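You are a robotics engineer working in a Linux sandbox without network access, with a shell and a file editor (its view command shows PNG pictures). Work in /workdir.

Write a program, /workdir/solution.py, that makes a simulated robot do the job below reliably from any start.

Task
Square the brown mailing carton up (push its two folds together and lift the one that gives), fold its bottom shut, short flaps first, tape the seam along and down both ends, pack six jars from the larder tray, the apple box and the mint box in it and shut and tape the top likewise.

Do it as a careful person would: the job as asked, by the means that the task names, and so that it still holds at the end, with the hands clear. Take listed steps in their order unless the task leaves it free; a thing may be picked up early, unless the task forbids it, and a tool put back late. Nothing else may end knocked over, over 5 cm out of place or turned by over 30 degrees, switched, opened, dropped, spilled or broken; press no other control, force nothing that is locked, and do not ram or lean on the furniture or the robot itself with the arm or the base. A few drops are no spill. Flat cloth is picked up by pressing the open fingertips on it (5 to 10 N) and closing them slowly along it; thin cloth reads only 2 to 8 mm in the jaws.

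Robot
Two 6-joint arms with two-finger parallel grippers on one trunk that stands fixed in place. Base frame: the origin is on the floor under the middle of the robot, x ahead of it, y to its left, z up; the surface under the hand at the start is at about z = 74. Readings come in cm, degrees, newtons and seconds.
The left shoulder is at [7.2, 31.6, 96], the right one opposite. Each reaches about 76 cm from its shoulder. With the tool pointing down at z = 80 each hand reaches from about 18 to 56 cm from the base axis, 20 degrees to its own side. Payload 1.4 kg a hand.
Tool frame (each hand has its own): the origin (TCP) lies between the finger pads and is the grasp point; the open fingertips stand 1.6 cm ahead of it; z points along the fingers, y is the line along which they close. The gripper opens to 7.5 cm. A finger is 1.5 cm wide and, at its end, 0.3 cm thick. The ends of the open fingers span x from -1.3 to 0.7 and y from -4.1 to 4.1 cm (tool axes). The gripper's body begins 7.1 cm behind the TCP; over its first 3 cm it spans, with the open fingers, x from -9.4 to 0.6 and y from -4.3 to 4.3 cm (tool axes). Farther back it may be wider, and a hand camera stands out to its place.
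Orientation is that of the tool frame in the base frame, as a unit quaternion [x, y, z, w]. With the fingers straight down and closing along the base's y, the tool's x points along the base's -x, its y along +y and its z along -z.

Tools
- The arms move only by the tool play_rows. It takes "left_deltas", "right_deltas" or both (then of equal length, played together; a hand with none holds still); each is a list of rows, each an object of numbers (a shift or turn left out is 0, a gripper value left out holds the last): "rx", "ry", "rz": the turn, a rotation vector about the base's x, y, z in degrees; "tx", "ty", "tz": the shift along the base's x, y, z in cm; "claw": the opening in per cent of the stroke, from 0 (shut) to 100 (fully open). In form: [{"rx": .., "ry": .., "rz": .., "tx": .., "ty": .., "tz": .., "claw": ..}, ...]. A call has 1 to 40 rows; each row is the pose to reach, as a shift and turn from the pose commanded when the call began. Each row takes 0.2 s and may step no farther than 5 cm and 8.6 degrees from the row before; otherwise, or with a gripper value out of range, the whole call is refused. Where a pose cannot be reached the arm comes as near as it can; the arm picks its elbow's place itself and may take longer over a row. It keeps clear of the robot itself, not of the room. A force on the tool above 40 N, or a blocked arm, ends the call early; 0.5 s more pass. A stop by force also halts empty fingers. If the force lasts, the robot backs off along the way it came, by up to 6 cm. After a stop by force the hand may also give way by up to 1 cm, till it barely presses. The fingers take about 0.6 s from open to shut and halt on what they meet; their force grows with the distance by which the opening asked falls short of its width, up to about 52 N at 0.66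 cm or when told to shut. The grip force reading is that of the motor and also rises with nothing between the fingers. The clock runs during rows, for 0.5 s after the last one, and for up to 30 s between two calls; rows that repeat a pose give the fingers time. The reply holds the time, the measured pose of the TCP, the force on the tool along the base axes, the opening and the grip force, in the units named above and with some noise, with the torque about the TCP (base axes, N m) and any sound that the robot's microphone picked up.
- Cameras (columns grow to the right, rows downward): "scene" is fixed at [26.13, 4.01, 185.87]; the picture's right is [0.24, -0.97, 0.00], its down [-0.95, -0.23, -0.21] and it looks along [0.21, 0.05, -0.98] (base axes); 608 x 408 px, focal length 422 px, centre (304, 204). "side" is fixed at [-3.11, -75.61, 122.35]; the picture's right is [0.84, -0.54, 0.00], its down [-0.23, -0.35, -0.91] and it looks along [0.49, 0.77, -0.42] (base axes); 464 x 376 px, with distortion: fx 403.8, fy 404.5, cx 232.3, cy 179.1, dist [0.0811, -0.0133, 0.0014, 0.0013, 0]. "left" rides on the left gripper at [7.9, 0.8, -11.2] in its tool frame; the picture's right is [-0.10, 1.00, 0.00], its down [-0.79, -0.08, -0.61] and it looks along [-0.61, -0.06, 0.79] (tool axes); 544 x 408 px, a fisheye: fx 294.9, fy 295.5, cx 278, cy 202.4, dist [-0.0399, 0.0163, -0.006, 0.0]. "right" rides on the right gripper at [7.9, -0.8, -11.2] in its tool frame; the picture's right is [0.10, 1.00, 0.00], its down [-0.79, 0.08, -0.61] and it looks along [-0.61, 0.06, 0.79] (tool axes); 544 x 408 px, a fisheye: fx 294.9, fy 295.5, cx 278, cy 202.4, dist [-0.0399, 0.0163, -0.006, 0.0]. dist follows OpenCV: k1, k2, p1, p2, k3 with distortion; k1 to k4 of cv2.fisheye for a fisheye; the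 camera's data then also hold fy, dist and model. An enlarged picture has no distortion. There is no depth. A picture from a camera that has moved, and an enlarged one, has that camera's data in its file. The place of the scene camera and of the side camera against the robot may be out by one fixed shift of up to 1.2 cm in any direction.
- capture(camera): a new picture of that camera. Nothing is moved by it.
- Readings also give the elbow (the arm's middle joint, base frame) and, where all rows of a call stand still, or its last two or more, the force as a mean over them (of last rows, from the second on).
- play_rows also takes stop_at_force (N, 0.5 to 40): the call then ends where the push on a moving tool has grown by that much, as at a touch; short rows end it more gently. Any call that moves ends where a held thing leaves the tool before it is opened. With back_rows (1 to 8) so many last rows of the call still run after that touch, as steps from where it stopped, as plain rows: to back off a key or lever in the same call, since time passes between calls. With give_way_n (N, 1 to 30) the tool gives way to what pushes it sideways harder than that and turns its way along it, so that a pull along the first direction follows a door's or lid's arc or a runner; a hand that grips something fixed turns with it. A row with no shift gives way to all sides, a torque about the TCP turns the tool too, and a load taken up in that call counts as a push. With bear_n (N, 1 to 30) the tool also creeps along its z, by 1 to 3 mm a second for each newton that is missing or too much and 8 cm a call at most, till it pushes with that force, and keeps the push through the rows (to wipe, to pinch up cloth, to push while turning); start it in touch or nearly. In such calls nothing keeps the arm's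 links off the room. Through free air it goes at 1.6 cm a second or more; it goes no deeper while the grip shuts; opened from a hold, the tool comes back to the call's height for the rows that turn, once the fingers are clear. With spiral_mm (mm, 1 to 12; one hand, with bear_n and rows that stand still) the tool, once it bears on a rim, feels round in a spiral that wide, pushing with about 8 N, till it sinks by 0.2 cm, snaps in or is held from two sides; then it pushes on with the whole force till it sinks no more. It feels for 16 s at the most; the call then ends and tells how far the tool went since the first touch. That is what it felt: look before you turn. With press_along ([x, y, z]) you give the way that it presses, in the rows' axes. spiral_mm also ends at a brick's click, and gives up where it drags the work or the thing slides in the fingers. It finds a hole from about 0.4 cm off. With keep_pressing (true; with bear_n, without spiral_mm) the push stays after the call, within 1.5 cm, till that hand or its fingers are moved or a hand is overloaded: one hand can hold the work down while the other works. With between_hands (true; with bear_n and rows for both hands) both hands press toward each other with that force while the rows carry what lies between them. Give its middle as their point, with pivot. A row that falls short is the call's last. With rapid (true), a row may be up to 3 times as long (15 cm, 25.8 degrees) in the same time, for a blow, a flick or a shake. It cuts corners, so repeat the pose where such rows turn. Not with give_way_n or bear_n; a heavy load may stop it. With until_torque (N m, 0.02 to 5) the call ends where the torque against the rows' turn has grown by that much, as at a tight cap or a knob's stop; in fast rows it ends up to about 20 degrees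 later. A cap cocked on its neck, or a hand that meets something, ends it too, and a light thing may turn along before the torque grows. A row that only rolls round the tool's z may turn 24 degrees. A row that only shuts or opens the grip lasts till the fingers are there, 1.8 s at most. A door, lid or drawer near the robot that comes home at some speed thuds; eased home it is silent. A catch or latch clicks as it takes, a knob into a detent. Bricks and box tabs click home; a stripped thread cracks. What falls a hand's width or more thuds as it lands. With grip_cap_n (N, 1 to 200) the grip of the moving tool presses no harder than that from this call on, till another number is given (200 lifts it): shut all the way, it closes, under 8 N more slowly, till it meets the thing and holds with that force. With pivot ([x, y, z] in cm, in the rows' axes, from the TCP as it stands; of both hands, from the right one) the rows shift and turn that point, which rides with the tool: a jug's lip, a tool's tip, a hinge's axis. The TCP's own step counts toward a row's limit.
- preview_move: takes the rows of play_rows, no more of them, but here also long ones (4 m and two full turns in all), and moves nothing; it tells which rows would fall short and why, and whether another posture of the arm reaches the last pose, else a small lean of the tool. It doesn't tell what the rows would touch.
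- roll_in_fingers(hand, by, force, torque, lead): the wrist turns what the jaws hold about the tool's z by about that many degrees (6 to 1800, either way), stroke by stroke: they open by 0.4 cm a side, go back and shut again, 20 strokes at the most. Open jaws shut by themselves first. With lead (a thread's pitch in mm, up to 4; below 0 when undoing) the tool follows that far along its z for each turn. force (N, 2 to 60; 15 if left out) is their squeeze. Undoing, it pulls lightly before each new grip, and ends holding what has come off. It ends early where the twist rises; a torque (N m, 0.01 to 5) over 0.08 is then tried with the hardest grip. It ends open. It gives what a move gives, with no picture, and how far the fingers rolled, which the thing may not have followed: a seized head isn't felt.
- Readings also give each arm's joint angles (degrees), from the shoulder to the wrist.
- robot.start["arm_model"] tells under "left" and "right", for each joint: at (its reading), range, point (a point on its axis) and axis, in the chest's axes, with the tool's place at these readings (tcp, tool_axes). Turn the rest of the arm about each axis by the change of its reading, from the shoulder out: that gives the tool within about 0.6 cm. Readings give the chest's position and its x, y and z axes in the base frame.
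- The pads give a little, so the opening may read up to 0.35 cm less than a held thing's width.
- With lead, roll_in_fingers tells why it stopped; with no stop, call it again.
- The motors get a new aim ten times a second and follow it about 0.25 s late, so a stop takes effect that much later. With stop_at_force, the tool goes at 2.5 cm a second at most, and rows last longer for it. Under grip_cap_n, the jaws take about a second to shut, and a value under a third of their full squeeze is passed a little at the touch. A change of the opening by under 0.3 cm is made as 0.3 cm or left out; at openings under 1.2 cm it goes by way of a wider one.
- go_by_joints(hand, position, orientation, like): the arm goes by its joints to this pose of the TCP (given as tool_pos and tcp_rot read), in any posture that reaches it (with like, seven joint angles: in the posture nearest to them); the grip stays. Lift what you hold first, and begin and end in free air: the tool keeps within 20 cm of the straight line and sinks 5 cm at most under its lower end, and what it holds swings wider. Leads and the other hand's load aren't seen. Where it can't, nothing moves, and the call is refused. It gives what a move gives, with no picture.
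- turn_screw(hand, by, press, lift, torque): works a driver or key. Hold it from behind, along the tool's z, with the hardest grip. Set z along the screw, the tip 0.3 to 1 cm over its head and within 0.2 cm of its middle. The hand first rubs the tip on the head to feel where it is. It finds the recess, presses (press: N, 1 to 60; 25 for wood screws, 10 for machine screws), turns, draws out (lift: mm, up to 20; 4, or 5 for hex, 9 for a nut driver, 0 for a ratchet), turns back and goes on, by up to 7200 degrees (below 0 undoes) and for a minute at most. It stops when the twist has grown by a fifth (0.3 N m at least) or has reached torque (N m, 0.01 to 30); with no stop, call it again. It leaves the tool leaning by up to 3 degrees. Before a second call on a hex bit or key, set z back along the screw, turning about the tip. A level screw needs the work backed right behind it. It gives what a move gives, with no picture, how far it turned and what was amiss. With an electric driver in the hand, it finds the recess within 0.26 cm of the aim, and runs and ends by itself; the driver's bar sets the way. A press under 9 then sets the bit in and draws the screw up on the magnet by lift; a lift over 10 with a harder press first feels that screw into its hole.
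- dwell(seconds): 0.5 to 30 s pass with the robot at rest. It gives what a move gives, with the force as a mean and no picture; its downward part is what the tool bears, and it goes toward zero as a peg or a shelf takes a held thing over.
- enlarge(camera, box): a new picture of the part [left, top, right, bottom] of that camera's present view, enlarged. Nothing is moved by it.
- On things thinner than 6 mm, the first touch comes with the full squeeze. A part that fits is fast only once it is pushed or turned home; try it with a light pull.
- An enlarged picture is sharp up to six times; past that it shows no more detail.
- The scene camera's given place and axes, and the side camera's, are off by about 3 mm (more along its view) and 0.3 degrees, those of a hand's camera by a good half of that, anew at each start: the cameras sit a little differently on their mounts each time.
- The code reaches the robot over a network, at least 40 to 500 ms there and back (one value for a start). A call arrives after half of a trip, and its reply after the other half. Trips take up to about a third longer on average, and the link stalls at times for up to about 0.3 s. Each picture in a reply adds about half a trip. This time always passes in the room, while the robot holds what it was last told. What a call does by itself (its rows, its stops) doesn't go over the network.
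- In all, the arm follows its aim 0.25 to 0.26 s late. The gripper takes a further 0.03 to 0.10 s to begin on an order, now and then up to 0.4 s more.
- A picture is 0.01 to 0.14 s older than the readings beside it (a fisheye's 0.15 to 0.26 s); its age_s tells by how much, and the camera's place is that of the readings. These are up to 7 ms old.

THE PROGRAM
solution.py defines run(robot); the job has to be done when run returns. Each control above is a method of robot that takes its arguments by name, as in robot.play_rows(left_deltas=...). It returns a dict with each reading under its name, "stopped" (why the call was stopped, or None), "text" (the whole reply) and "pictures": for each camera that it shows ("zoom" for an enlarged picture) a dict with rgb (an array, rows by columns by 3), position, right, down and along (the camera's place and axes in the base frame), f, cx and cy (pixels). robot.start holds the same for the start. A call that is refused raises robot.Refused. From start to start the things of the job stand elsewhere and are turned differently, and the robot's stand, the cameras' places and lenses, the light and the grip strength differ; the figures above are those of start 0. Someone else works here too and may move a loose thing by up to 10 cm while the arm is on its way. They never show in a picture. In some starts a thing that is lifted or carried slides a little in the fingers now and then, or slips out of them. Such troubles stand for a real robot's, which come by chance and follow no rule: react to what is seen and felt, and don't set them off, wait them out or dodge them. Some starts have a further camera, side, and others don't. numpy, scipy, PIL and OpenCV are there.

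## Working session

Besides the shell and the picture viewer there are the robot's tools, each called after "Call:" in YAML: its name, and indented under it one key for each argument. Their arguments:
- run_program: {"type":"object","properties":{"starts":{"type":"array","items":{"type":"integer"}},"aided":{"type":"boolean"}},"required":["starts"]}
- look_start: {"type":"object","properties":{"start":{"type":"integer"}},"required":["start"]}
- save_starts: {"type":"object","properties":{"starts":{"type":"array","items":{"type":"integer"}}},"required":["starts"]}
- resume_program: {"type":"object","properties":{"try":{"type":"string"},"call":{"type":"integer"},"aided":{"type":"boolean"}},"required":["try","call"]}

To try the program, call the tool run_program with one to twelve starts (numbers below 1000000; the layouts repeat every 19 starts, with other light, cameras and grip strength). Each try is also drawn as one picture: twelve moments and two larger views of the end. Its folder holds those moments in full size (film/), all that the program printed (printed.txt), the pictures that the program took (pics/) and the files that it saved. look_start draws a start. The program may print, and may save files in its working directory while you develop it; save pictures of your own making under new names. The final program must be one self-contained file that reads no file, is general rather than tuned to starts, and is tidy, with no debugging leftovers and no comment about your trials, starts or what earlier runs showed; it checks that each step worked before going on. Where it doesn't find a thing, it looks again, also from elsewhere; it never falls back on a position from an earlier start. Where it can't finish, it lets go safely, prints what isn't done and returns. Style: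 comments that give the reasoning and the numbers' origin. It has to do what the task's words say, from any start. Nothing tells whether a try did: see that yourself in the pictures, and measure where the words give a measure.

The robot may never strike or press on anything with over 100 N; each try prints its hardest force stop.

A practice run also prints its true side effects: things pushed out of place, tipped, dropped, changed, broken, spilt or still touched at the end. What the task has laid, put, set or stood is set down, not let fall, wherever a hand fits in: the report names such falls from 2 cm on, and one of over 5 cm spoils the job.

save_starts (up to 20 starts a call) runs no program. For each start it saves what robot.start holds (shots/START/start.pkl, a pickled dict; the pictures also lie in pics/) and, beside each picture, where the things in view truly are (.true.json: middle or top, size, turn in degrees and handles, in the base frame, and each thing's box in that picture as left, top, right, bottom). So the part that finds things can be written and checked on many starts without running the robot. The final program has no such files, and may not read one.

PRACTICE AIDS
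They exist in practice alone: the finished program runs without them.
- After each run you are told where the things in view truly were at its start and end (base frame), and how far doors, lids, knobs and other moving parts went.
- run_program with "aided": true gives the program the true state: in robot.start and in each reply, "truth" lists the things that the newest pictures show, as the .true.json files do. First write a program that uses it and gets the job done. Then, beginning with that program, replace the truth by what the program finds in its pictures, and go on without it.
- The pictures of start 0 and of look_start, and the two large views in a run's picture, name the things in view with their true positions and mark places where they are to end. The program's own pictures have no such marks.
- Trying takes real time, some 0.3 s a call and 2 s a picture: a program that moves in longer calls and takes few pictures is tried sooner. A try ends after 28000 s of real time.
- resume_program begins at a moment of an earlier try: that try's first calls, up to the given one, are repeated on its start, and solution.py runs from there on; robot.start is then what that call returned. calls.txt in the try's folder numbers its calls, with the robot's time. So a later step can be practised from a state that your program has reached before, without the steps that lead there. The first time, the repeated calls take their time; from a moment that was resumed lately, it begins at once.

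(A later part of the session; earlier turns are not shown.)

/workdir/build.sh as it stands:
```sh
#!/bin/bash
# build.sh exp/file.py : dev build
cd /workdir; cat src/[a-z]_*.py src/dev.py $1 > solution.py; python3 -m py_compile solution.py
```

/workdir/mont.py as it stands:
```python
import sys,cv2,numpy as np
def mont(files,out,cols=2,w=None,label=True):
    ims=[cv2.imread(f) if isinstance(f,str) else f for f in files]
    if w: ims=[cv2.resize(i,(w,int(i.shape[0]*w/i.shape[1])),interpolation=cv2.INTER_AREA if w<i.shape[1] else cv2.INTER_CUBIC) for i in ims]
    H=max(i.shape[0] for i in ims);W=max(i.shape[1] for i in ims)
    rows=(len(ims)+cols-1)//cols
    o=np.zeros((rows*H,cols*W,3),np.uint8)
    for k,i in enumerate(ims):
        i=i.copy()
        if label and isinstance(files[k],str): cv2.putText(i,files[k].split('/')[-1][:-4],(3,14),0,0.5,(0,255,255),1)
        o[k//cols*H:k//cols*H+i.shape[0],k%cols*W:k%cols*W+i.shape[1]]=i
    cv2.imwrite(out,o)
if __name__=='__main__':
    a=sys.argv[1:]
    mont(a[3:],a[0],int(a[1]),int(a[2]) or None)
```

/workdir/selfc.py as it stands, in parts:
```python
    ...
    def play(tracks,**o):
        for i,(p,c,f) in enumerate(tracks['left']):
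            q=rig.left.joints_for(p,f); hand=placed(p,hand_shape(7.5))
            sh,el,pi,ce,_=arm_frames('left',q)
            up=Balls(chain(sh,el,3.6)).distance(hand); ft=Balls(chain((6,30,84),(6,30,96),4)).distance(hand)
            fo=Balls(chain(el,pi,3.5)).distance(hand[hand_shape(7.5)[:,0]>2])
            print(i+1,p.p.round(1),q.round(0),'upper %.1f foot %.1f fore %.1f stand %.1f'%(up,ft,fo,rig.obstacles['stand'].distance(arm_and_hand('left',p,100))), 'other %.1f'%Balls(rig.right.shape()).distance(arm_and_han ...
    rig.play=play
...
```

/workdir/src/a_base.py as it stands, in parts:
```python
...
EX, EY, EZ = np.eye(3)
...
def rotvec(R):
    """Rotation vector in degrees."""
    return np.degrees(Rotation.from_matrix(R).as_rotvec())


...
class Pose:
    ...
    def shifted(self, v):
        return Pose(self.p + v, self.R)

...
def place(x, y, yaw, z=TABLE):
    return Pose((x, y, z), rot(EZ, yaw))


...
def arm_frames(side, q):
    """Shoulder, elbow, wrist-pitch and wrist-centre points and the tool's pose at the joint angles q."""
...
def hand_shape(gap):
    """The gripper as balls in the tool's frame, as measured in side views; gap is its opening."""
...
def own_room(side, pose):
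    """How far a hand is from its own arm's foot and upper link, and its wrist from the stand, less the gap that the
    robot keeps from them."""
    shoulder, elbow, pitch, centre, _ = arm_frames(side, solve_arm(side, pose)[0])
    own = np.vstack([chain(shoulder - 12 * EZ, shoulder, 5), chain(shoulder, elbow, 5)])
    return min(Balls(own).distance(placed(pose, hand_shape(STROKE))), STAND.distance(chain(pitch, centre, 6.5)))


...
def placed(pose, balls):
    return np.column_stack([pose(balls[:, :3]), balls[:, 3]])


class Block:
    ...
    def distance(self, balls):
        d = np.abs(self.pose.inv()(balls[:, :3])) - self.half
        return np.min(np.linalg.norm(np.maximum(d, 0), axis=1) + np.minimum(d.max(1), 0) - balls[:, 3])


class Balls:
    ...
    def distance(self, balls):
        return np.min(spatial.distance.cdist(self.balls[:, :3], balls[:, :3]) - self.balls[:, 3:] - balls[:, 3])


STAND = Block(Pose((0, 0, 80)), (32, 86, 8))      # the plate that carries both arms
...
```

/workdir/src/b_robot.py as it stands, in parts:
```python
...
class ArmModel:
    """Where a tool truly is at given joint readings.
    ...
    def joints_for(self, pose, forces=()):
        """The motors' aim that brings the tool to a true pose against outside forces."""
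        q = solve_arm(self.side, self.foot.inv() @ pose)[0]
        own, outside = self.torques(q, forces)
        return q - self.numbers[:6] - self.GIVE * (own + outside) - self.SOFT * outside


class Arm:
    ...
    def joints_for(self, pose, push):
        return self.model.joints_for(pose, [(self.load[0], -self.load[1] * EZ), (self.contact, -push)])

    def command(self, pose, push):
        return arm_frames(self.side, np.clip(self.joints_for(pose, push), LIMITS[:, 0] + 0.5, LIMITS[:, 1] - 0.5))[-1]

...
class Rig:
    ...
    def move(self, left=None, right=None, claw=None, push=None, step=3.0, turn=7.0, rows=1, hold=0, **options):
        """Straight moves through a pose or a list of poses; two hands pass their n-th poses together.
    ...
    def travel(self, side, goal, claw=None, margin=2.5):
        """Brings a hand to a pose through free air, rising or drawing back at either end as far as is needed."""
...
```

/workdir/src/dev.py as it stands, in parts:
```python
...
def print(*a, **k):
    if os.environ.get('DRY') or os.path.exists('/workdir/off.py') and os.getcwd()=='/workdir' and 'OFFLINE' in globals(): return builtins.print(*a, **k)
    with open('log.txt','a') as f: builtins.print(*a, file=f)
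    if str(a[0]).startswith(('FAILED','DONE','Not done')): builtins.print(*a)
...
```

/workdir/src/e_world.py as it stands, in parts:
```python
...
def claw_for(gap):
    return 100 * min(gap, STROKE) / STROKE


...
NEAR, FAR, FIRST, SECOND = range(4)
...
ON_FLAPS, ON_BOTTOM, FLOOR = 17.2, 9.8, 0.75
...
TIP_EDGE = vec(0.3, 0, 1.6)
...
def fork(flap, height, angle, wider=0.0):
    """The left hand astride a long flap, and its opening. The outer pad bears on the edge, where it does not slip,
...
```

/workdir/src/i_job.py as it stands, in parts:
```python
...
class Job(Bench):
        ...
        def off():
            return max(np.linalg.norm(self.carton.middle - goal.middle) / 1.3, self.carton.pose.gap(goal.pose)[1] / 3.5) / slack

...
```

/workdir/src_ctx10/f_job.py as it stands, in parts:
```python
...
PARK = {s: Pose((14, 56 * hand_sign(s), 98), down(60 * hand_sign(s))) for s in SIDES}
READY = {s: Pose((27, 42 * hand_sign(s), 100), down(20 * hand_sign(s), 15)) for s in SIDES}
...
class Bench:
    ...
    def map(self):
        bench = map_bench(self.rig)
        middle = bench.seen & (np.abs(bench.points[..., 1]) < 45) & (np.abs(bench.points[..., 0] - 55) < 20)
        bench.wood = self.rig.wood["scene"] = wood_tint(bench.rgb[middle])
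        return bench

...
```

View /workdir/v.png

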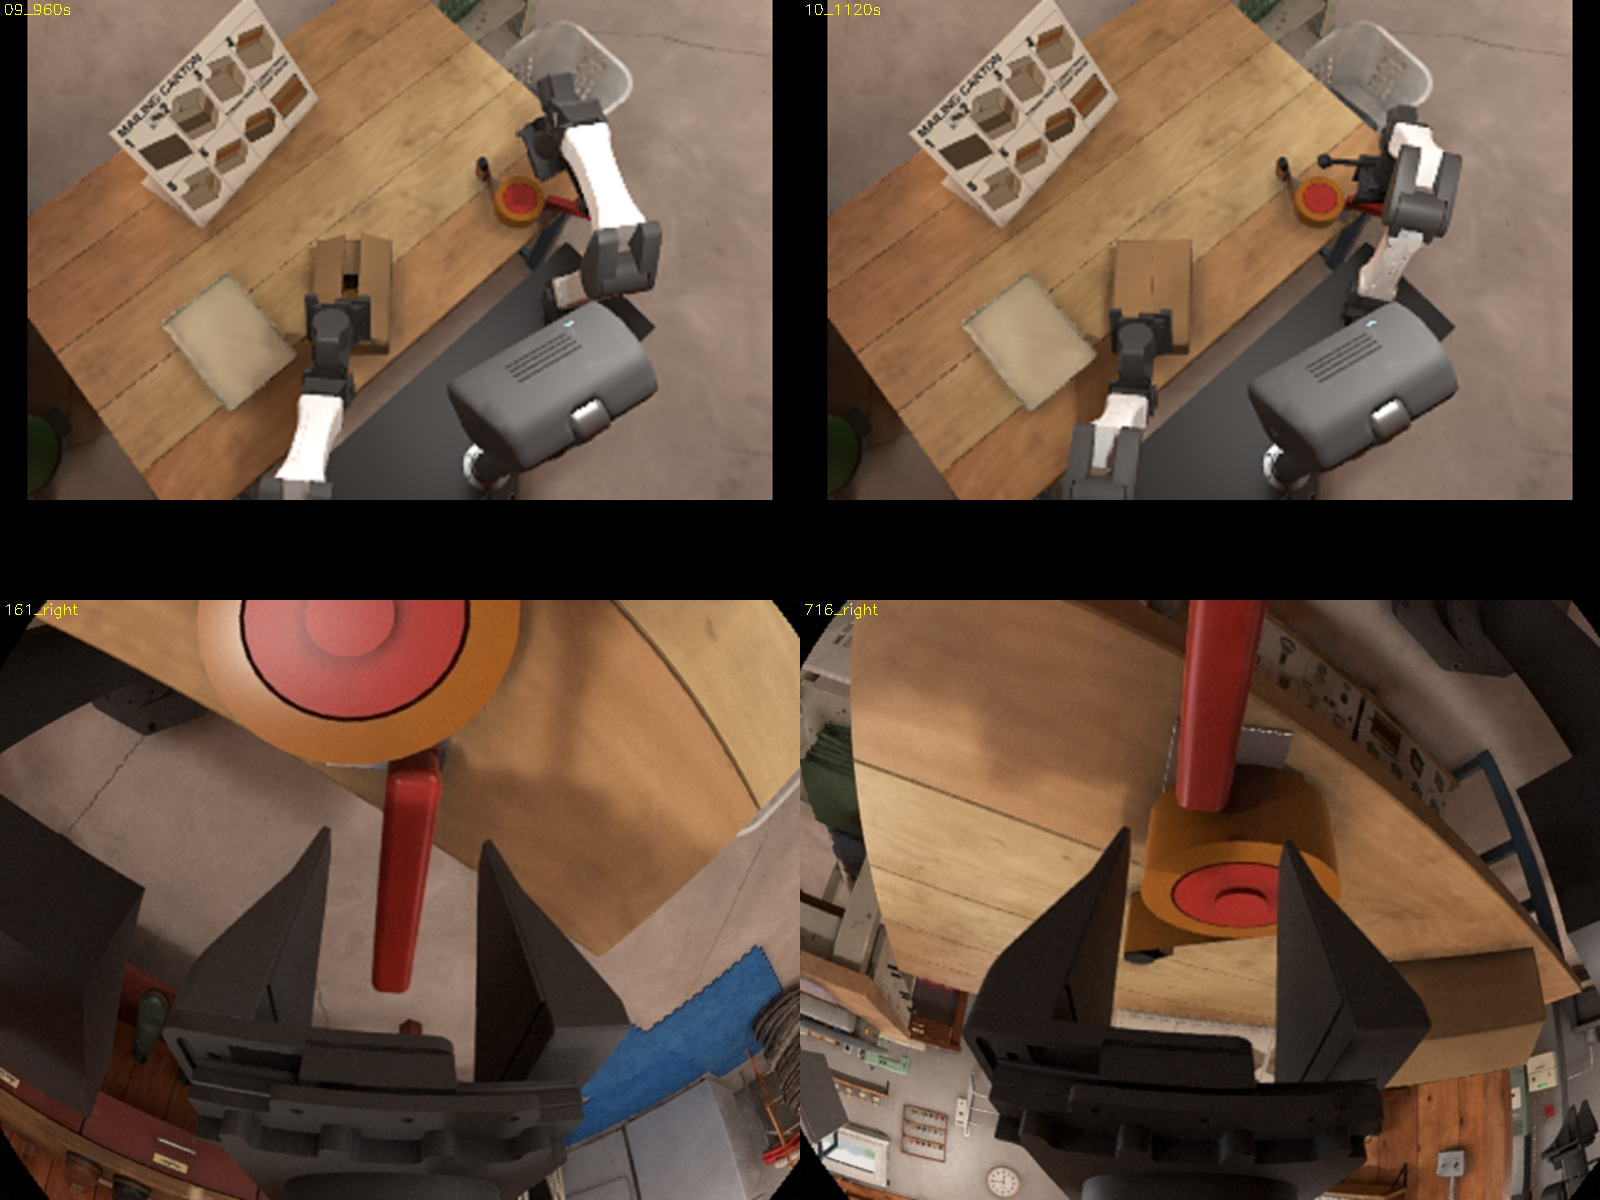

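```bash
cd /workdir && cat src/e_world.py | sed -n 1,365p
```

```text
# ------------------------------------------------------- things and their holds

HOVER = 7.0       # the height over a grip from which a thing is looked at, and to which it is lifted
UPRIGHT, ON_SIDE, ON_FACE, UPSIDE_DOWN = np.eye(3), rot(EY, 90), rot(EX, 90), rot(EX, 180)


def claw_for(gap):
    return 100 * min(gap, STROKE) / STROKE


def underhand(hold):
    """Whether one finger lies under what they grip."""
    return bool(abs(hold.R[2, 1]) >= 0.25)


def backed_off(hold, distance):
    """A hold left straight upward, or along the fingers if it is underhand."""
    return hold.shifted(distance * (-hold.R[:, 2] if underhand(hold) else EZ))


def top_grip(yaw, lean):
    """The pads on the upper 1.8 cm of a jar or box; the hand leans toward its camera."""
    return tip_at(vec(0, 0, -0.7), down(yaw, -lean), vec(-0.3, 0, 0.5))


class Thing:
    """A loose thing. Its kind has a shape (balls), a weight (N) that acts at its middle, and its rests, the proper one first.

    home is where it was first taken from; a fallen one has yet to be found, in whatever rest.
    slack is how far it can slide down between the fingers and still be held.
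    """
    squeeze, slack = 200, 1.75

    def __init__(self, name, pose=None):
        self.name, self.pose, self.home, self.fallen = name, pose, None, False

    @property
    def centre(self):
        return self.pose(self.middle)

    @property
    def rest(self):
        return max(self.rests, key=lambda r: r.pose.R[2] @ self.pose.R[2])

    @property
    def top(self):
        """Where fingertips can press on it."""
        return vec(*self.centre[:2], np.max(self.shape()[:, 2:].sum(1)))

    def shape(self, pose=None):
        return placed(pose or self.pose, self.balls)

    def distance(self, balls):
        return Balls(self.shape()).distance(balls)

    def grips(self):
        """By its top while it stands; else across its middle, at a slant that lets the hand stand it up."""
        if self.rest is self.rests[0]:
            return [top_grip(yaw, -lean) for lean in range(0, 71, 10) for yaw in self.yaws]
        return [tip_at(self.middle, down(yaw, s * lean), vec(-0.3, 0, 0.7))
                for lean in (40, 55, 30, 70, 90, 110, 125, 145, 170, 10) for s in (1, -1) for yaw in self.yaws]


class Jar(Thing):
    weight, middle, tall, yaws = 1.5, vec(0, 0, -JAR_HEIGHT / 2), JAR_HEIGHT, range(0, 360, 30)
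    balls = np.vstack([ring(vec(0, 0, z), JAR_RADIUS - 0.8, 8, 0.8) for z in (-0.8, -5.8)] + [chain((0, 0, -2.5), (0, 0, -4.1), JAR_RADIUS)])
    whole = [(0.7, ("gold", "red", "label"), JAR_SOLIDS), (0.3, ("gold",), LID_SOLIDS)]
    rests = [Rest(UPRIGHT, middle, JAR_HEIGHT / 2, [(1, ("gold",), LID_SOLIDS)], (0, 0, 0), 2.1, 0, 0.4),
             Rest(ON_SIDE, middle, JAR_RADIUS, whole, middle, 2.1, 360, 0.3),
             Rest(UPSIDE_DOWN, middle, JAR_HEIGHT / 2, whole, middle, 2.1, 0, 0.3)]

    def jaws(self, grip):
        """Its width between the fingers in this grip."""
        return 2 * JAR_RADIUS


class Box(Thing):
    weight, middle, tall, yaws = 0.5, vec(0, 0, -BOX[2] / 2), BOX[2], range(0, 360, 90)
    balls = np.column_stack([brick(BOX * (-0.5, -0.5, -1) + 0.7, BOX * (0.5, 0.5, 0) - 0.7), np.full(27, 0.85)])
    squeeze = 12      # light card is spoilt by a hard grip

    def __init__(self, name, colour):
        Thing.__init__(self, name)
        whole = [(1, (colour, "label"), BOX_SOLIDS)]
        # The label sits nearer to the top, which tells the ends of a lying box apart.
        self.rests = [Rest(UPRIGHT, self.middle, BOX[2] / 2, whole, (0, 0, 0), 1.5, 180, 0.28),
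                      Rest(ON_FACE, self.middle, BOX[1] / 2, whole + [(-0.1, (colour,), LABEL_SOLIDS)], self.middle, 1.5, 360, 0.3),
                      Rest(ON_SIDE, self.middle, BOX[0] / 2, whole, self.middle, 1.5, 180, 0.3)]

    def jaws(self, grip):
        return BOX[0] if abs(grip.R[0, 1]) > 0.7 else BOX[1]


class Gun(Thing):
    weight, middle, slack = 3.7, vec(4, 1.5, 0), 4.3
    balls = np.vstack([ring(HUB + z * EZ, 4.0, 14, 1.35) for z in (-1.5, 1.3)] + [
        chain((-12, 0, 0), (0, 0, 0), 1.3), chain(ROLLER - 1.7 * EZ, ROLLER + 1.7 * EZ, ROLLER_RADIUS),
        chain((15.5, 0, -2), (15.5, 0, 2), 0.9), chain((16, -3, -2.2), (1, -2, -2.2), 0.7),
        chain((15.5, 0, -2.2), (9, 2, -2.2), 0.7), chain((-1, -0.8, -2.2), (-1, 3, -2.2), 0.7)])
    rests = [Rest(UPRIGHT, middle, GUN_Z, [(1, ("red",), GUN_SOLIDS)], HUB + 2.5 * EZ, 3.3, 360, 0.42),
             Askew(ON_ROLL[0])]

    @property
    def rest(self):
        return self.rests[int(self.pose.R[2, 2] < LYING_FLAT)]

    @property
    def top(self):
        return self.pose(HUB) + (GUN_Z * abs(self.pose.R[2, 2]) + ROLL_RADIUS * np.linalg.norm(self.pose.R[2, :2])) * EZ

    def jaws(self, grip):
        return 5.2 if grip.p[0] > 0 else 2.2

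    def grips(self):
        """A fallen gun is taken across its roll and plate, or by its handle from any side."""
        if self.rest is self.rests[0]:
            return HANDLE_GRIPS
        grips = [Pose(HUB + 3.7 * level(np.clip(way, -150, -60)) - 0.2 * EZ, tool_axes(-level(way), level(way + camera)))
                 for way in sorted(range(-180, 30, 15), key=lambda w: abs(w + 90)) for camera in (90, -90)]
        grips += [Pose((x, 0, 0), rot(EX, face + roll) @ down(yaw, lean)) @ Pose(0.5 * EZ)
                  for roll in (0, 20, -20) for x in (-3.6, -6) for face in (0, 90, 180, 270)
                  for yaw, lean in ((0, 25), (0, 45), (0, 10), (180, 0), (180, 25), (180, -25))]
        return [g for g in grips if (self.pose @ g).R[2, 2] < -0.3 and all(
            self.distance(placed(backed_off(self.pose @ g, back), hand_shape(min(self.jaws(g) + 3, STROKE)))) > gap
            for back, gap in ((0, 0.5), (3, 0.5), (HOVER, 2)))]


# Only with the camera over the roll can the arm reach all the poses of taping; where the gun lies at first,
# it can only be reached with the camera toward the handle's end.
TAPE_GRIP = Pose((-1.6, 0, -0.7), down(180))
HANDLE_GRIPS = [Pose((-3.4, 0, z), rot(EX, roll) @ down(0, lean)) for roll in (0, 20, -20) for z in (-0.7, 0.2)
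                for lean in (25, 12, 38, 50)] + [TAPE_GRIP] + [Pose((-3.4, 0, -0.7), down(180, lean)) for lean in (15, 30)]


def tilted(gun, angle):
    """The gun that lies flat at this pose, raised over the rim of its roll and the end of its handle."""
    rim = HUB + ROLL_RADIUS * level(110.6) - GUN_Z * EZ
    return gun @ Pose(-0.5 * EZ * (angle > 0)).turned(level(20.6), -angle, rim)


# The carton's frame lies under its middle, z toward the flaps that are worked on, x toward the left arm.
# The flaps are named by the way they face; FIRST and SECOND are the long ones in the order of folding.
NEAR, FAR, FIRST, SECOND = range(4)
FACING = (EX, -EX, -EY, EY)
HALF_LONG, HALF_WIDE, HINGE_TO_EDGE = (LONG + CARD) / 2, (WIDE + CARD) / 2, 7.6
# Height of the long flaps' hinges with the carton on its open flaps, and on its shut bottom; the short ones' lie 0.4 lower.
ON_FLAPS, ON_BOTTOM, FLOOR = 17.2, 9.8, 0.75


def flap_frame(flap, height, angle):
    """At the middle of a flap's hinge: x out of its outer face, z toward its free edge. Upright is 0 degrees, shut 90."""
    out, short = FACING[flap], flap in (NEAR, FAR)
    along = np.cross(EZ, out)
    hinge = out * (HALF_LONG if short else HALF_WIDE) + (height - 0.4 * short) * EZ
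    return Pose(hinge, np.column_stack([out, along, EZ])).turned(along, -angle)


def on_flap(flap, height, angle, radius, shift=0.0):
    return flap_frame(flap, height, angle)(CARD / 2, 0, radius) + shift


class Carton:
    """The opened carton; skew is the angle by which its walls are out of square."""

    def __init__(self, pose, height, angles=(0, 0, 0, 0), skew=0.0, taped=False):
        self.pose, self.height, self.angles, self.skew, self.taped = pose, height, list(angles), skew, taped

    @property
    def lying(self):
        return self.pose.R[2, 2] < 0.5

    @property
    def middle(self):
        return self.pose(0, 0, self.height - DEEP / 2)

    def changed(self, pose=None, skew=None, flap=None, angle=None):
        angles = [angle if k == flap else a for k, a in enumerate(self.angles)]
        return Carton(pose or self.pose, self.height, angles, self.skew if skew is None else skew, self.taped)

    def released(self):
        """With neither hand nor tape on them, flaps spring back to some 55 degrees; a long one keeps the short ones down."""
        angles = [a if k < FIRST and self.angles[FIRST] > 30 else min(a, 55) for k, a in enumerate(self.angles)]
        return Carton(self.pose, self.height, angles, self.skew)

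    def panels(self):
        """The four walls and the four flaps, each as its frame (see flap_frame), half width and length."""
        sin, cos = level(self.skew)[1::-1]
        along, across = WIDE / 2 * sin, WIDE / 2 * (1 - cos)
        sheared = [Pose(across * EY).turned(EZ, self.skew, LONG / 2 * FACING[k] + across * EY) for k in (NEAR, FAR)]
        sheared += [Pose((along, 2 * across, 0)), Pose((-along, 0, 0))]
        walls = [(k, 180, ((WIDE, LONG)[k >= FIRST] + CARD * cos) / 2, self.height - 0.4 * (k < FIRST)) for k in range(4)]
        flaps = [(k, a, (7.2, LONG / 2)[k >= FIRST], HINGE_TO_EDGE) for k, a in enumerate(self.angles)]
        return [(self.pose @ sheared[k] @ flap_frame(k, self.height, a), half, length) for k, a, half, length in walls + flaps]

    def distance(self, balls):
        return min(Block(frame @ Pose((0, 0, length / 2)), (CARD, 2 * half, length)).distance(balls) for frame, half, length in self.panels())


# Squaring, in the flat carton's frame. The lower long wall stays on the bench; the short wall to its right swings up.
LEFT_STOP, RIGHT_LIFT = vec(-0.3, -0.3, 1.6), vec(-0.3, -STROKE / 2, 1.6)
SWING_Y = FLAT_LONG / 2 - LONG
FLAT = 2        # degrees at which the short walls of the flat carton stand
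# Seen from above, the upper wall hides the others unless they are some 15 degrees out of square.
LYING_SKEWS = (0, *range(-88, -15, 2))
STANDING_SKEWS = range(-14, 15, 2)


def drag(side):
    """Shut fingertips on top of the flat carton; leaning, they reach further."""
    return tip_at(vec(-2, 11 * hand_sign(side), 1.0), down(0, 20, -30 * hand_sign(side)))


def left_stop(apart=0.0, rise=0.0):
    """The shut left fingers stand on the bench at the left fold, leaning out so that the wall can rise past them."""
    return tip_at(vec(-2, FLAT_LONG / 2 + apart, 0.33 + rise), rot(EX, -30) @ down(), LEFT_STOP)


def right_lift(angle, apart=0.0, rise=0.0):
    """The outer right finger's inner face on the right fold, with the short wall raised to this angle."""
    fold = vec(-2, SWING_Y, 0.23 + rise) + rot(EX, -angle) @ vec(0, -WIDE, 0) - apart * EY
    return tip_at(fold, rot(EX, 14 + angle / 6) @ down(), RIGHT_LIFT)


def right_straddle(angle, lean=12, drop=1.45):
    """The right hand astride the upper right corner: one finger beside the short wall, the other on top of the carton."""
    a = math.radians(angle)
    corner = vec(-2, SWING_Y - WIDE * math.cos(a), 0.7 + WIDE * math.sin(a))
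    point = corner + vec(0, drop / math.tan(a) - CARD / math.sin(a), -drop)
    return tip_at(point, rot(EY, -22) @ rot(EX, lean) @ down(), RIGHT_LIFT)


def tube(flat, angle):
    """The carton that lay flat there, its bottom flaps toward the robot, with its short walls raised to this angle."""
    middle = vec(FLAT_WIDE / 2, SWING_Y + LONG / 2 - WIDE / 2 * math.cos(math.radians(angle)), WIDE / 2 + CARD)
    return Carton(flat @ Pose(middle, np.column_stack([EY, -EZ, -EX])), ON_FLAPS, skew=angle - 90)


SLANTS = (42, 36, 48, 30, 54)


def flap_hold(height, slant, bend):
    """The left hand on the upper long flap. It comes in at a slant and bends the flap out, as a level wrist is out of reach."""
    hold = Pose((0.5, -HALF_WIDE, height + 5.9), tool_axes(rot(EY, slant) @ -EZ, EX))
    return hold.turned(EX, bend, vec(0, -HALF_WIDE, height))


def raising(carton, goal, slant):
    """The left hand's way from the carton as it lies or stands to where it is to stand; the carton keeps 2 cm above the bench."""
    tall, start = carton.height + HINGE_TO_EDGE, carton.pose
    middle, hull = vec(0, 0, tall / 2), brick((-11, -7.85, 0), (11, 7.85, tall))
    turn, path = wrap(heading(goal.R[:, 0]) - heading(start.R[:, 0])), []
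    for t in np.linspace(0, 1, 13):
        R = rot(EZ, t * turn) @ start.R @ rot(EX, 90 * t * carton.lying)
        pose = tip_at((1 - t) * start(middle) + t * goal(middle), R, middle)
        pose = pose.shifted((TABLE + 2 * min(1, 8 * t) - pose(hull)[:, 2].min()) * EZ)
        path.append(pose @ flap_hold(carton.height, slant, (18 - 8 * t) * carton.lying))
    return path


# Folding, in the carton's frame. The empty carton weighs 1 N and a flap resists with 3 to 4 N, so every
# push on a flap has to point mostly downward, or the carton slides or tips.
TIP_EDGE = vec(0.3, 0, 1.6)
FORK_X = {FIRST: 8.2, SECOND: 6.5}


def short_fold(flap, height, angle):
    """The nearly level backs of the shut right fingers on a short flap's edge; late in the fold, their tips on its face."""
    R = rot(EX, -14 if flap == FAR else -8) @ down(heading(-FACING[flap]), -30)
    up_the_back = np.interp(angle, [0, 45, 65, 75], [3, 2.4, 2, 0])
    point = on_flap(flap, height, angle, np.interp(angle, [65, 75], [HINGE_TO_EDGE, 5.6]), -0.5 * EY)
    return tip_at(point, R, vec(-0.5, 0, 1.6) + up_the_back * vec(-0.69, 0, -0.72))


def spreading(height):
    """The shut right fingers between the long flaps, 1.6 cm below their edges: in the middle, and against either one."""
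    return [tip_at(vec(0, y, height + 6), rot(EX, -30) @ down(0, -10)) for y in (0, 8.8, -9.5, 0)]


def bar(height, rise):
    """The right hand laid on its back: fingertips and heel, 11 cm apart, hold both short flaps down."""
    return tip_at(vec(5.8, 2.8, height - 0.22 + rise), rot(EX, -2 * max(rise - 2, 0)) @ down(180, -35), vec(-0.5, 0, 1.6))


def fork(flap, height, angle, wider=0.0):
    """The left hand astride a long flap, and its opening. The outer pad bears on the edge, where it does not slip,
    and the inner fingertip keeps it there; then the hand stands up and opens, so that both tips end on the lid."""
    out = FACING[flap]
    axis = np.cross(out, EZ)
    if flap == FIRST:
        gap = np.interp(angle, [0, 10, 20, 30, 40, 52, 62, 72, 82, 90], [3.1, 2.25, 1.65, 1.2, 0.8, 0.8, 1.7, 2.6, 3.1, 3.3])
        roll = np.interp(angle, [52, 62, 72, 82, 90], [50, 44, 22, 8, 0])
    else:       # the hand stands up early, so that the inner tip crosses the first flap's edge 1.3 cm above it
        gap = np.interp(angle, [0, 20, 40, 52, 60, 68, 90], [3.6, 2.6, 2.0, 2.0, 3.4, 4.8, 4.8])
        roll = np.interp(angle, [52, 62, 72, 82, 90], [50, 24, 8, 3, 0])
    R = rot(axis, roll) @ down(180, 58)
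    depth = np.interp(angle, [0, 40, 60, 80], [1.8, 1.6, 1.6, 1.9])
    point = on_flap(flap, height, angle, HINGE_TO_EDGE, FORK_X[flap] * EX) - depth * rot(axis, max(angle, roll)) @ EZ
    return tip_at(point, R, vec(0.5, np.sign(out @ R[:, 1]) * (gap + wider) / 2, 1.6)), gap + wider


def pin(height):
    """The shut right fingers on the first long flap, 2 cm clear of the arc of the second one's edge."""
    return tip_at(on_flap(FIRST, height, 90, 5.0, -2 * EX), down(-90, 18), TIP_EDGE)


def corner_holds(height):
    """The left fingers on the lid's near corner. The hand leans far out, so that the forearm passes beside the gun's handle;
    the fingers stay side by side, since the edge of one that lies flat on the lid digs into it."""
    return [tip_at(vec(9.3, -6.3, height + 0.25), rot(level(90 + toward), -lean) @ down(toward + roll), TIP_EDGE)
            for lean, toward, roll in ((55, 140, 30), (60, 140, 15), (64, 130, 15))]


# The roller's way round the near corner (x, height over the lid, the gun's pitch), clear of the corner itself.
ROUND_CORNER = ((10.3, 1.5, 38), (12.2, 1.5, 44), (13.1, 0.6, 48), (13.1, -1.3, 50))


def gun_at(height, x, z, pitch, y=0.0):
    """The gun in the carton's frame, by its roller's place over the lid; at no pitch it hangs straight down."""
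    R = rot(EY, pitch) @ np.column_stack([-EZ, -EX, EY])
    return tip_at(vec(x, y, height + 0.25 + z), R, ROLLER)


# Where the standing carton's end walls are pinched to lay it down: level with its weight, and 4 cm beside it.
PINCH = vec(0, 4, 10.8)
PINCH_TIPS = dict(left=vec(-0.5, 0, 1.6), right=vec(0.6, 0, 1.6))
PINCH_LYING = PINCH[1] + HALF_WIDE + CARD / 2       # its height when the carton lies
PINCH_CLEAR = 17.5                                  # and when the carton's farthest corner swings 1.5 cm over the bench
BEFORE_PINCH = Pose(-EY)                            # where it stands beforehand, seen from the spot where it is laid down


def lid_drag(side, height=ON_FLAPS, off_seam=5.5):
    """Shut fingertips on opposite ends of the two long flaps, where they have the most leverage to turn the carton."""
    s = hand_sign(side)
    return tip_at(vec(9 * s, -off_seam * s, height + 0.25), down(-130 - 15 * s, 36))


def pinch(side, axis, apart=0.0):
    """One corner of a shut hand's tips on an end wall, so that the carton can swing round the axis frame's x."""
    R = down(160, 60) @ rot(EZ, -90) if side == "left" else down(-40, 55) @ rot(EZ, 65)
    return axis @ tip_at((HALF_LONG + CARD / 2 + apart) * hand_sign(side) * EX, R, PINCH_TIPS[side])


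def beside_pinch(side, axis):
    pose = pinch(side, axis, 2)
    return pose.shifted(3 * EZ - 5 * pose.R[:, 2])


def laid_down(spot):
    """The taped carton as it lies with its pinched places over this spot, its open flaps toward the robot."""
    return Carton(spot @ Pose((0, PINCH[2] - ON_BOTTOM - HINGE_TO_EDGE, HALF_WIDE + CARD / 2), np.column_stack([EX, -EZ, EY])), ON_BOTTOM)


# Places in the carton for six jars and then the boxes: x, y, the hand's heading, its lean toward the camera, and the offset
# at which it comes down. They are the outcome of a numerical search for the widest gap, 0.9 cm, that hand and load keep
# on their way down from the flaps and from what is packed before.
Slot = collections.namedtuple("Slot", "x y yaw lean dx dy")
SLOTS = [Slot(*s) for s in (
    (4.3, 4.7, 279, 2, -0.8, -1.0), (7.9, 0.3, 169, 3, -0.7, -1.8), (4.3, -4.4, 133, 10, -2.1, 0.6), (0.9, -0.1, 186, 0, -1.4, 0.2),
    (-2.0, -4.7, 90, 3, -2.9, 0.9), (-1.5, 4.7, 274, 3, -2.9, -0.9), (-7.7, -2.6, 363, 23, 0.7, 2.3), (-7.2, 4.0, 309, 5, 0.2, -0.6))]


def slot_pose(slot, tall):
    return Pose((slot.x, slot.y, FLOOR + tall), rot(EZ, slot.yaw))
```

```bash
cd /workdir && cat > /tmp/q.py <<'E'
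exec(open('/workdir/off.py').read())
m=ArmModel('left')
for (x,y,h) in ((37.9,-3.4,137),(39.9,-1.5,134),(40,-1.7,139),(40,-2,126),(38,-3,126),(43.2,1.4,137)):
    F=place(x,y,h)
    for f in (7,14,20):
        p=F@fork(SECOND,ON_BOTTOM,90)[0]
        q=m.joints_for(p,[(TIP_EDGE,f*EZ)])
        T=arm_frames('left',q)
        print((x,y,h),f,q.round(0),T[-1].p.round(1),'own',round(own_room('left',T[-1]),1),'centre',T[3].round(1),'pitch',T[2].round(1))
E
python3 /tmp/q.py; grep -h "out of reach" runs/0[789]*/log.txt runs/10*/log.txt | cut -c1-260 | sed 's/\[[0-9]*\]//' | sort | uniq -c | sort -rn | head -20
```

```text
(37.9, -3.4, 137) 7 [ 48.   9. 150. -28.  93.   3.] [30.8  3.9 82.5] own 8.2 centre [23.6 10.6 96.6] pitch [ 19.8  14.8 101.4]
(37.9, -3.4, 137) 14 [ 48.   9. 151. -21.  93.   3.] [28.5  6.3 80. ] own 6.9 centre [23.  11.4 95.4] pitch [ 19.7  15.  101.1]
(37.9, -3.4, 137) 20 [ 48.  10. 151. -14.  93.   3.] [26.4  8.5 78.2] own 5.8 centre [22.3 12.1 94.6] pitch [ 19.6  15.1 100.8]
(39.9, -1.5, 134) 7 [ 40.   9. 150. -28.  85.  -3.] [33.   5.9 82.5] own 9.7 centre [26.3 13.2 96.6] pitch [ 22.   16.8 101.4]
(39.9, -1.5, 134) 14 [ 40.  10. 150. -21.  85.  -3.] [30.5  8.1 80. ] own 8.4 centre [25.5 13.8 95.4] pitch [ 21.8  16.9 101. ]
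(39.9, -1.5, 134) 20 [ 40.  10. 151. -14.  85.  -3.] [28.2 10.1 78.2] own 7.2 centre [24.8 14.4 94.5] pitch [ 21.7  17.  100.7]
(40, -1.7, 139) 7 [ 43.  10. 149. -28.  92.   2.] [32.6  5.3 82.5] own 9.1 centre [25.2 11.8 96.6] pitch [ 21.1  15.7 101.4]
(40, -1.7, 139) 14 [ 43.  10. 150. -21.  92.   2.] [30.2  7.6 79.9] own 7.7 centre [24.5 12.5 95.4] pitch [ 21.   15.8 101. ]
(40, -1.7, 139) 20 [ 43.  11. 151. -14.  91.   2.] [27.9  9.7 78.2] own 6.6 centre [23.8 13.2 94.5] pitch [ 20.9  15.9 100.7]
(40, -2, 126) 7 [ 35.  11. 147. -27.  75. -10.] [34.   6.  82.6] own 11.2 centre [28.5 14.3 96.6] pitch [ 23.9  17.5 101.5]
(40, -2, 126) 14 [ 35.  12. 147. -19.  76. -10.] [31.6  8.  80.2] own 9.8 centre [27.7 14.9 95.4] pitch [ 23.8  17.6 101.1]
(40, -2, 126) 20 [ 35.  12. 148. -13.  77. -10.] [29.4  9.9 78.5] own 8.3 centre [26.9 15.4 94.6] pitch [ 23.6  17.7 100.8]
(38, -3, 126) 7 [ 39.   9. 149. -28.  78.  -8.] [32.   5.1 82.6] own 9.9 centre [26.5 13.4 96.6] pitch [ 22.2  16.9 101.4]
(38, -3, 126) 14 [ 39.  10. 150. -20.  79.  -8.] [29.7  7.3 80.1] own 8.5 centre [25.7 14.  95.5] pitch [ 22.   17.  101.1]
(38, -3, 126) 20 [ 39.  10. 151. -14.  79.  -8.] [27.5  9.3 78.4] own 7.3 centre [25.  14.6 94.6] pitch [ 21.9  17.1 100.8]
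(43.2, 1.4, 137) 7 [ 33.  11. 148. -28.  82.  -5.] [35.8  8.4 82.5] own 11.4 centre [28.8 15.3 96.5] pitch [ 24.1  18.3 101.4]
(43.2, 1.4, 137) 14 [ 33.  11. 148. -20.  82.  -5.] [33.2 10.3 80. ] own 10.0 centre [28.  15.8 95.4] pitch [ 23.9  18.5 101. ]
(43.2, 1.4, 137) 20 [ 33.  12. 149. -14.  83.  -5.] [30.7 12.  78.2] own 7.9 centre [27.2 16.4 94.5] pitch [ 23.8  18.5 100.7]
     35    play_rows STOPPED: out of reach, approached as far as the arm can: row 1 (row 1: the arm would meet the other
     27    play_rows STOPPED: out of reach, approached as far as the arm can: row 1 (row 1: the arm would meet the robot
      6  889s MISHAP the tape gun is out of reach
      6    | left hand out of reach, approached as far as the arm can: row 1 (row 1: the arm would meet the robot's body; short by 3.6 cm and 7.0 degrees)
      5    | right hand out of reach, approached as far as the arm can: row 1 (row 1: the arm would meet the robot's body; short by 0.6 cm and 1.0 degrees)
      4  517s MISHAP the tape gun is out of reach
      4    play_rows STOPPED: out of reach, approached as far as the arm can: row 3 (row 3: the arm would meet the other
      3    | right hand out of reach, approached as far as the arm can: row 1 (row 1: the arm would meet the other arm; short by 3.7 cm and 3.0 degrees)
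      3    | right hand out of reach, approached as far as the arm can: row 1 (row 1: the arm would meet the other arm; short by 3.6 cm and 3.0 degrees)
      3    | left hand out of reach, approached as far as the arm can: row 1 (row 1: the arm would meet the other arm; short by 0.8 cm and 2.0 degrees)
      3    play_rows STOPPED: out of reach, approached as far as the arm can: row 5 (row 5: the arm would meet the other
      2 FAILED 7 drops the tape gun is out of reach
      2  845s MISHAP the tape gun is out of reach
      2  783s MISHAP the tape gun is out of reach
      2    | right hand out of reach, approached as far as the arm can: row 5 (row 5: the arm would meet the other arm; short by 0.3 cm and 0.0 degrees)
      2    | right hand out of reach, approached as far as the arm can: row 3 (row 3: the arm would meet the other arm; short by 0.7 cm and 1.0 degrees)
      2    | right hand out of reach, approached as far as the arm can: row 3 (row 3: the arm would meet the other arm; short by 0.5 cm and 1.0 degrees)
      2    | right hand out of reach, approached as far as the arm can: row 1 (row 1: the arm would meet the other arm; short by 3.8 cm and 6.0 degrees)
      2    | right hand out of reach, approached as far as the arm can: row 1 (row 1: the arm would meet the other arm; short by 3.8 cm and 5.0 degrees)
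      2    | right hand out of reach, approached as far as the arm can: row 1 (row 1: the arm would meet the other arm; short by 2.9 cm and 5.0 degrees)
```

```bash
cd /workdir && cat > exp/x.py <<'E'
def run(robot):
    job=Job(robot); rig=job.rig; arm=rig.left
    rig.move(**PARK, step=4.5, turn=8.2)
    rig.travel('left',READY['left'])
    rig.travel('left',(place(40,-2,135)@fork(SECOND,ON_BOTTOM,90)[0]).shifted(7*EZ),claw_for(4.8))
    for (x,y,h) in ((37.9,-3.4,137),(37,-4,137),(38.5,-3,137),(39,-2.5,137),(40,-1.7,139),(37,-4,126)):
        for f in (7,10,14,17,20):
            p=place(x,y,h)@fork(SECOND,ON_BOTTOM,90)[0]; arm.contact=TIP_EDGE
            t=arm.command(p,-f*EZ)
            d=np.r_[t.p-arm.told.p,rotvec(t.R@arm.told.R.T)]
            r=robot.preview_move(left_deltas=[dict(zip(("tx","ty","tz","rx","ry","rz"),map(float,d)))])
            builtins.print((x,y,h),f,'stand %.1f'%STAND.distance(placed(t,hand_shape(4.8))),re.sub(r'\s+',' ',r['text'])[:150])
E
./build.sh exp/x.py; cd runs/103_start277; sed -n 455,615p calls.txt | tr '\n' ';' | sed 's/ play_rows//g'; cd pics; python3 /workdir/mont.py /workdir/v.png 5 380 517_right.png 523_zoom.png 524_right.png 533_right.png 539_zoom.png 540_right.png 548_zoom.png 551_scene.png 559_zoom.png 563_right.png 572_zoom.png 575_scene.png 587_right.png 594_right.png 602_right.png 609_zoom.png 610_right.png 629_zoom.png 631_zoom.png 633_zoom.png 638_right.png 650_zoom.png 653_scene.png 662_zoom.png
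```

```text
455 914.8 s;456 916.1 s;457 917.5 s;458 918.8 s;459 920.3 s;460 922.6 s;461 922.8 s enlarge;462 925.3 s;463 926.8 s;464 930.3 s;465 930.5 s enlarge;466 934.7 s;467 936.0 s;468 937.7 s;469 943.5 s;470 943.7 s capture;471 945.0 s;472 947.3 s;473 948.8 s;474 950.3 s;475 955.9 s;476 956.1 s enlarge;477 957.1 s capture;478 962.8 s;479 966.0 s;480 967.5 s;481 969.0 s;482 970.2 s;483 971.3 s;484 972.4 s;485 972.6 s capture;486 973.9 s;487 976.2 s;488 977.9 s;489 979.5 s;490 985.0 s;491 985.2 s enlarge;492 986.1 s capture;493 992.3 s;494 993.6 s;495 995.1 s;496 999.0 s;497 1000.3 s;498 1002.8 s;499 1006.2 s;500 1006.4 s enlarge;501 1010.3 s;502 1012.4 s;503 1012.6 s capture;504 1012.9 s enlarge;505 1013.2 s enlarge;506 1013.5 s enlarge;507 1013.7 s enlarge;508 1014.0 s enlarge;509 1014.3 s enlarge;510 1021.9 s;511 1022.1 s enlarge;512 1026.0 s;513 1027.3 s;514 1031.1 s;515 1031.3 s capture;516 1032.7 s;517 1035.0 s;518 1036.5 s;519 1038.0 s;520 1039.3 s;521 1040.8 s;522 1045.0 s;523 1050.8 s;524 1051.0 s enlarge;525 1054.9 s;526 1057.0 s;527 1057.2 s capture;528 1057.5 s enlarge;529 1057.8 s enlarge;530 1058.1 s enlarge;531 1058.4 s enlarge;532 1058.7 s enlarge;533 1059.0 s enlarge;534 1066.6 s;535 1066.8 s enlarge;536 1070.6 s;537 1071.9 s;538 1075.4 s;539 1075.6 s capture;540 1077.0 s;541 1079.3 s;542 1080.8 s;543 1082.3 s;544 1087.9 s;545 1088.1 s enlarge;546 1089.0 s capture;547 1094.5 s;548 1097.7 s;549 1099.2 s;550 1100.7 s;551 1101.8 s;552 1103.0 s;553 1104.2 s;554 1104.4 s capture;555 1105.8 s;556 1108.1 s;557 1109.6 s;558 1111.1 s;559 1116.4 s;560 1116.6 s enlarge;561 1117.5 s capture;562 1119.4 s;563 1121.5 s;564 1123.2 s;565 1125.3 s;566 1127.0 s;567 1129.1 s;568 1130.8 s;569 1132.7 s;570 1134.1 s;571 1135.8 s;572 1139.0 s;573 1142.3 s;574 1148.5 s;575 1151.7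 s;576 1153.2 s;577 1155.5 s;578 1156.6 s;579 1157.7 s;580 1157.9 s enlarge;581 1163.7 s;582 1163.9 s enlarge;583 1168.8 s;584 1169.0 s enlarge;585 1172.7 s;586 1174.1 s;587 1178.0 s;588 1178.2 s capture;589 1179.5 s;590 1182.0 s;591 1183.7 s;592 1185.2 s;593 1189.8 s;594 1191.1 s;595 1192.6 s;596 1196.2 s;597 1197.5 s;598 1200.2 s;599 1203.4 s;600 1203.6 s enlarge;601 1208.1 s;602 1210.3 s;603 1210.5 s capture;604 1210.8 s enlarge;605 1211.1 s enlarge;606 1211.3 s enlarge;607 1211.6 s enlarge;608 1211.9 s enlarge;609 1212.2 s enlarge;610 1221.0 s;611 1223.2 s;612 1223.3 s enlarge;613 1228.6 s enlarge;614 1233.8 s enlarge;615 1239.4 s enlarge;
```

Call:
run_program:
  starts: [272]

```text
start 272: the program ran to its end; ended at 15 s after 33 calls; force stops 0; side effects: none; picture: runs/104_start272/film.png
truly, at the start (base frame, cm): brown mailing carton middle [42.8, -9.6, 74.2], turned -96.0 degrees; jar middle [49.5, 25.7, 77.7], turned -81.0 degrees; brown mailing carton inside top [38.6, -9.1, 81.9], turned -96.0 degrees; jar middle [49.5, 17.3, 77.7], turned -99.0 degrees; jar middle [57.4, 17.3, 77.7], turned -81.0 degrees; jar middle [41.6, 17.3, 77.7], turned -90.0 degrees; jar middle [41.6, 25.7, 77.7], turned -99.0 degrees; jar middle [57.4, 25.7, 77.7], turned -90.0 degrees; apple box middle [43.9, -52.3, 77.6], turned -83.0 degrees; mint box middle [55.2, -54.7, 77.6], turned -69.0 degrees; brown mailing carton back bottom flap middle [32.6, -23.5, 75.1], turned to 0.0 degrees (shut 90.0, open 0.0); brown mailing carton back wall middle [41.1, -24.5, 75.1], turned to 178.0 degrees (shut 90.0, open 0.0); brown mailing carton right bottom flap middle [32.6, -27.1, 74.4], turned to -0.0 degrees (shut 90.0, open 0.0); brown mailing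 carton front bottom flap middle [34.2, -8.6, 74.2], turned to 0.0 degrees (shut 90.0, open 0.0); brown mailing carton right wall middle [40.8, -28.0, 74.4], turned to 2.0 degrees (shut 90.0, open 0.0); brown mailing carton left bottom flap middle [35.0, -5.2, 74.9], turned to 0.0 degrees (shut 90.0, open 0.0)
truly, at the end (base frame, cm): brown mailing carton middle [42.8, -9.6, 74.2], turned -96.0 degrees; jar middle [49.5, 25.7, 77.7], turned -81.0 degrees; brown mailing carton inside top [38.6, -9.1, 81.9], turned -96.0 degrees; jar middle [49.5, 17.3, 77.7], turned -99.0 degrees; jar middle [57.4, 17.3, 77.7], turned -81.0 degrees; jar middle [41.6, 17.3, 77.7], turned -90.0 degrees; jar middle [41.6, 25.7, 77.7], turned -99.0 degrees; jar middle [57.4, 25.7, 77.7], turned -90.0 degrees; apple box middle [43.9, -52.3, 77.6], turned -83.0 degrees; mint box middle [55.2, -54.7, 77.6], turned -69.0 degrees; brown mailing carton left bottom flap middle [35.0, -5.2, 74.9], turned to 0.0 degrees (shut 90.0, open 0.0); brown mailing carton left wall middle [43.2, -6.1, 74.9], turned to 2.0 degrees (shut 90.0, open 0.0); brown mailing carton front bottom flap middle [34.2, -8.6, 74.2], turned to 0.0 degrees (shut 90.0, open 0.0); brown mailing carton left top flap middle [51.4, -7.0, 74.9], turned to 0.0 degrees (shut 90.0, open 0.0); brown mailing carton front top flap middle [51.4, -10.5, 74.2], turned to 0.0 degrees (shut 90.0, open 0.0); larder tray middle [49.5, 21.5, 74.7], turned -90.0 degrees
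truly, parts that move: brown mailing carton back bottom flap turns from 90 (shut) to 0 (open) degrees: 0 at the start, 0 to 0 on the way, 0 at the end; brown mailing carton back wall turns from 90 (shut) to 0 (open) degrees: 178 at the start, 178 to 178 on the way, 178 at the end; brown mailing carton right bottom flap turns from 90 (shut) to 0 (open) degrees: -0 at the start, -0 to -0 on the way, -0 at the end; brown mailing carton front bottom flap turns from 90 (shut) to 0 (open) degrees: 0 at the start, 0 to 0 on the way, 0 at the end; brown mailing carton right wall turns from 90 (shut) to 0 (open) degrees: 2 at the start, 2 to 2 on the way, 2 at the end; brown mailing carton left bottom flap turns from 90 (shut) to 0 (open) degrees: 0 at the start, 0 to 0 on the way, 0 at the end; brown mailing carton left wall turns from 90 (shut) to 0 (open) degrees: 2 at the start, 2 to 2 on the way, 2 at the end; brown mailing carton left top flap turns from 90 (shut) to 0 (open) degrees: 0 at the start, 0 to 0 on the way, 0 at the end
(37.9, -3.4, 137) 7 stand 1.5 every row is in reach
(37.9, -3.4, 137) 10 stand 0.7 every row is in reach
(37.9, -3.4, 137) 14 stand -0.4 every row is in reach
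(37.9, -3.4, 137) 17 stand -1.3 left hand would fall short: row 1 (row 1: the arm would meet the robot's body; short by 0.5 cm and 1.0 degrees; no clear posture reaches the last pose
(37.9, -3.4, 137) 20 stand -1.5 left hand would fall short: row 1 (row 1: the arm would meet the robot's body; short by 2.6 cm and 4.0 degrees; no clear posture reaches the last pose
(37, -4, 137) 7 stand 0.7 every row is in reach
(37, -4, 137) 10 stand -0.1 every row is in reach
(37, -4, 137) 14 stand -1.2 left hand would fall short: row 1 (row 1: the arm would meet the robot's body; short by 0.5 cm and 1.0 degrees; no clear posture reaches the last pose
(37, -4, 137) 17 stand -1.6 left hand would fall short: row 1 (row 1: the arm would meet the robot's body; short by 2.0 cm and 3.0 degrees; no clear posture reaches the last pose
(37, -4, 137) 20 stand -1.5 left hand would fall short: row 1 (row 1: the arm would meet the robot's body; short by 3.8 cm and 6.0 degrees; no clear posture reaches the last pose
(38.5, -3, 137) 7 stand 2.1 every row is in reach
(38.5, -3, 137) 10 stand 1.2 every row is in reach
(38.5, -3, 137) 14 stand 0.1 every row is in reach
(38.5, -3, 137) 17 stand -0.8 every row is in reach
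(38.5, -3, 137) 20 stand -1.5 left hand would fall short: row 1 (row 1: the arm would meet the robot's body; short by 1.6 cm and 2.0 degrees; no clear posture reaches the last pose
(39, -2.5, 137) 7 stand 2.5 every row is in reach
(39, -2.5, 137) 10 stand 1.6 every row is in reach
(39, -2.5, 137) 14 stand 0.5 every row is in reach
(39, -2.5, 137) 17 stand -0.4 every row is in reach
(39, -2.5, 137) 20 stand -1.2 left hand would fall short: row 1 (row 1: the arm would meet the robot's body; short by 0.7 cm and 1.0 degrees; no clear posture reaches the last pose
(40, -1.7, 139) 7 stand 3.0 every row is in reach
(40, -1.7, 139) 10 stand 2.1 every row is in reach
(40, -1.7, 139) 14 stand 0.9 every row is in reach
(40, -1.7, 139) 17 stand -0.0 every row is in reach
(40, -1.7, 139) 20 stand -0.9 every row is in reach
(37, -4, 126) 7 stand 3.7 every row is in reach
(37, -4, 126) 10 stand 2.8 every row is in reach
(37, -4, 126) 14 stand 1.6 every row is in reach
(37, -4, 126) 17 stand 0.8 every row is in reach
(37, -4, 126) 20 stand -0.1 every row is in reach
```

```bash
cd /workdir && cp final_1345.py solution.py
```

```text
(no output)
```

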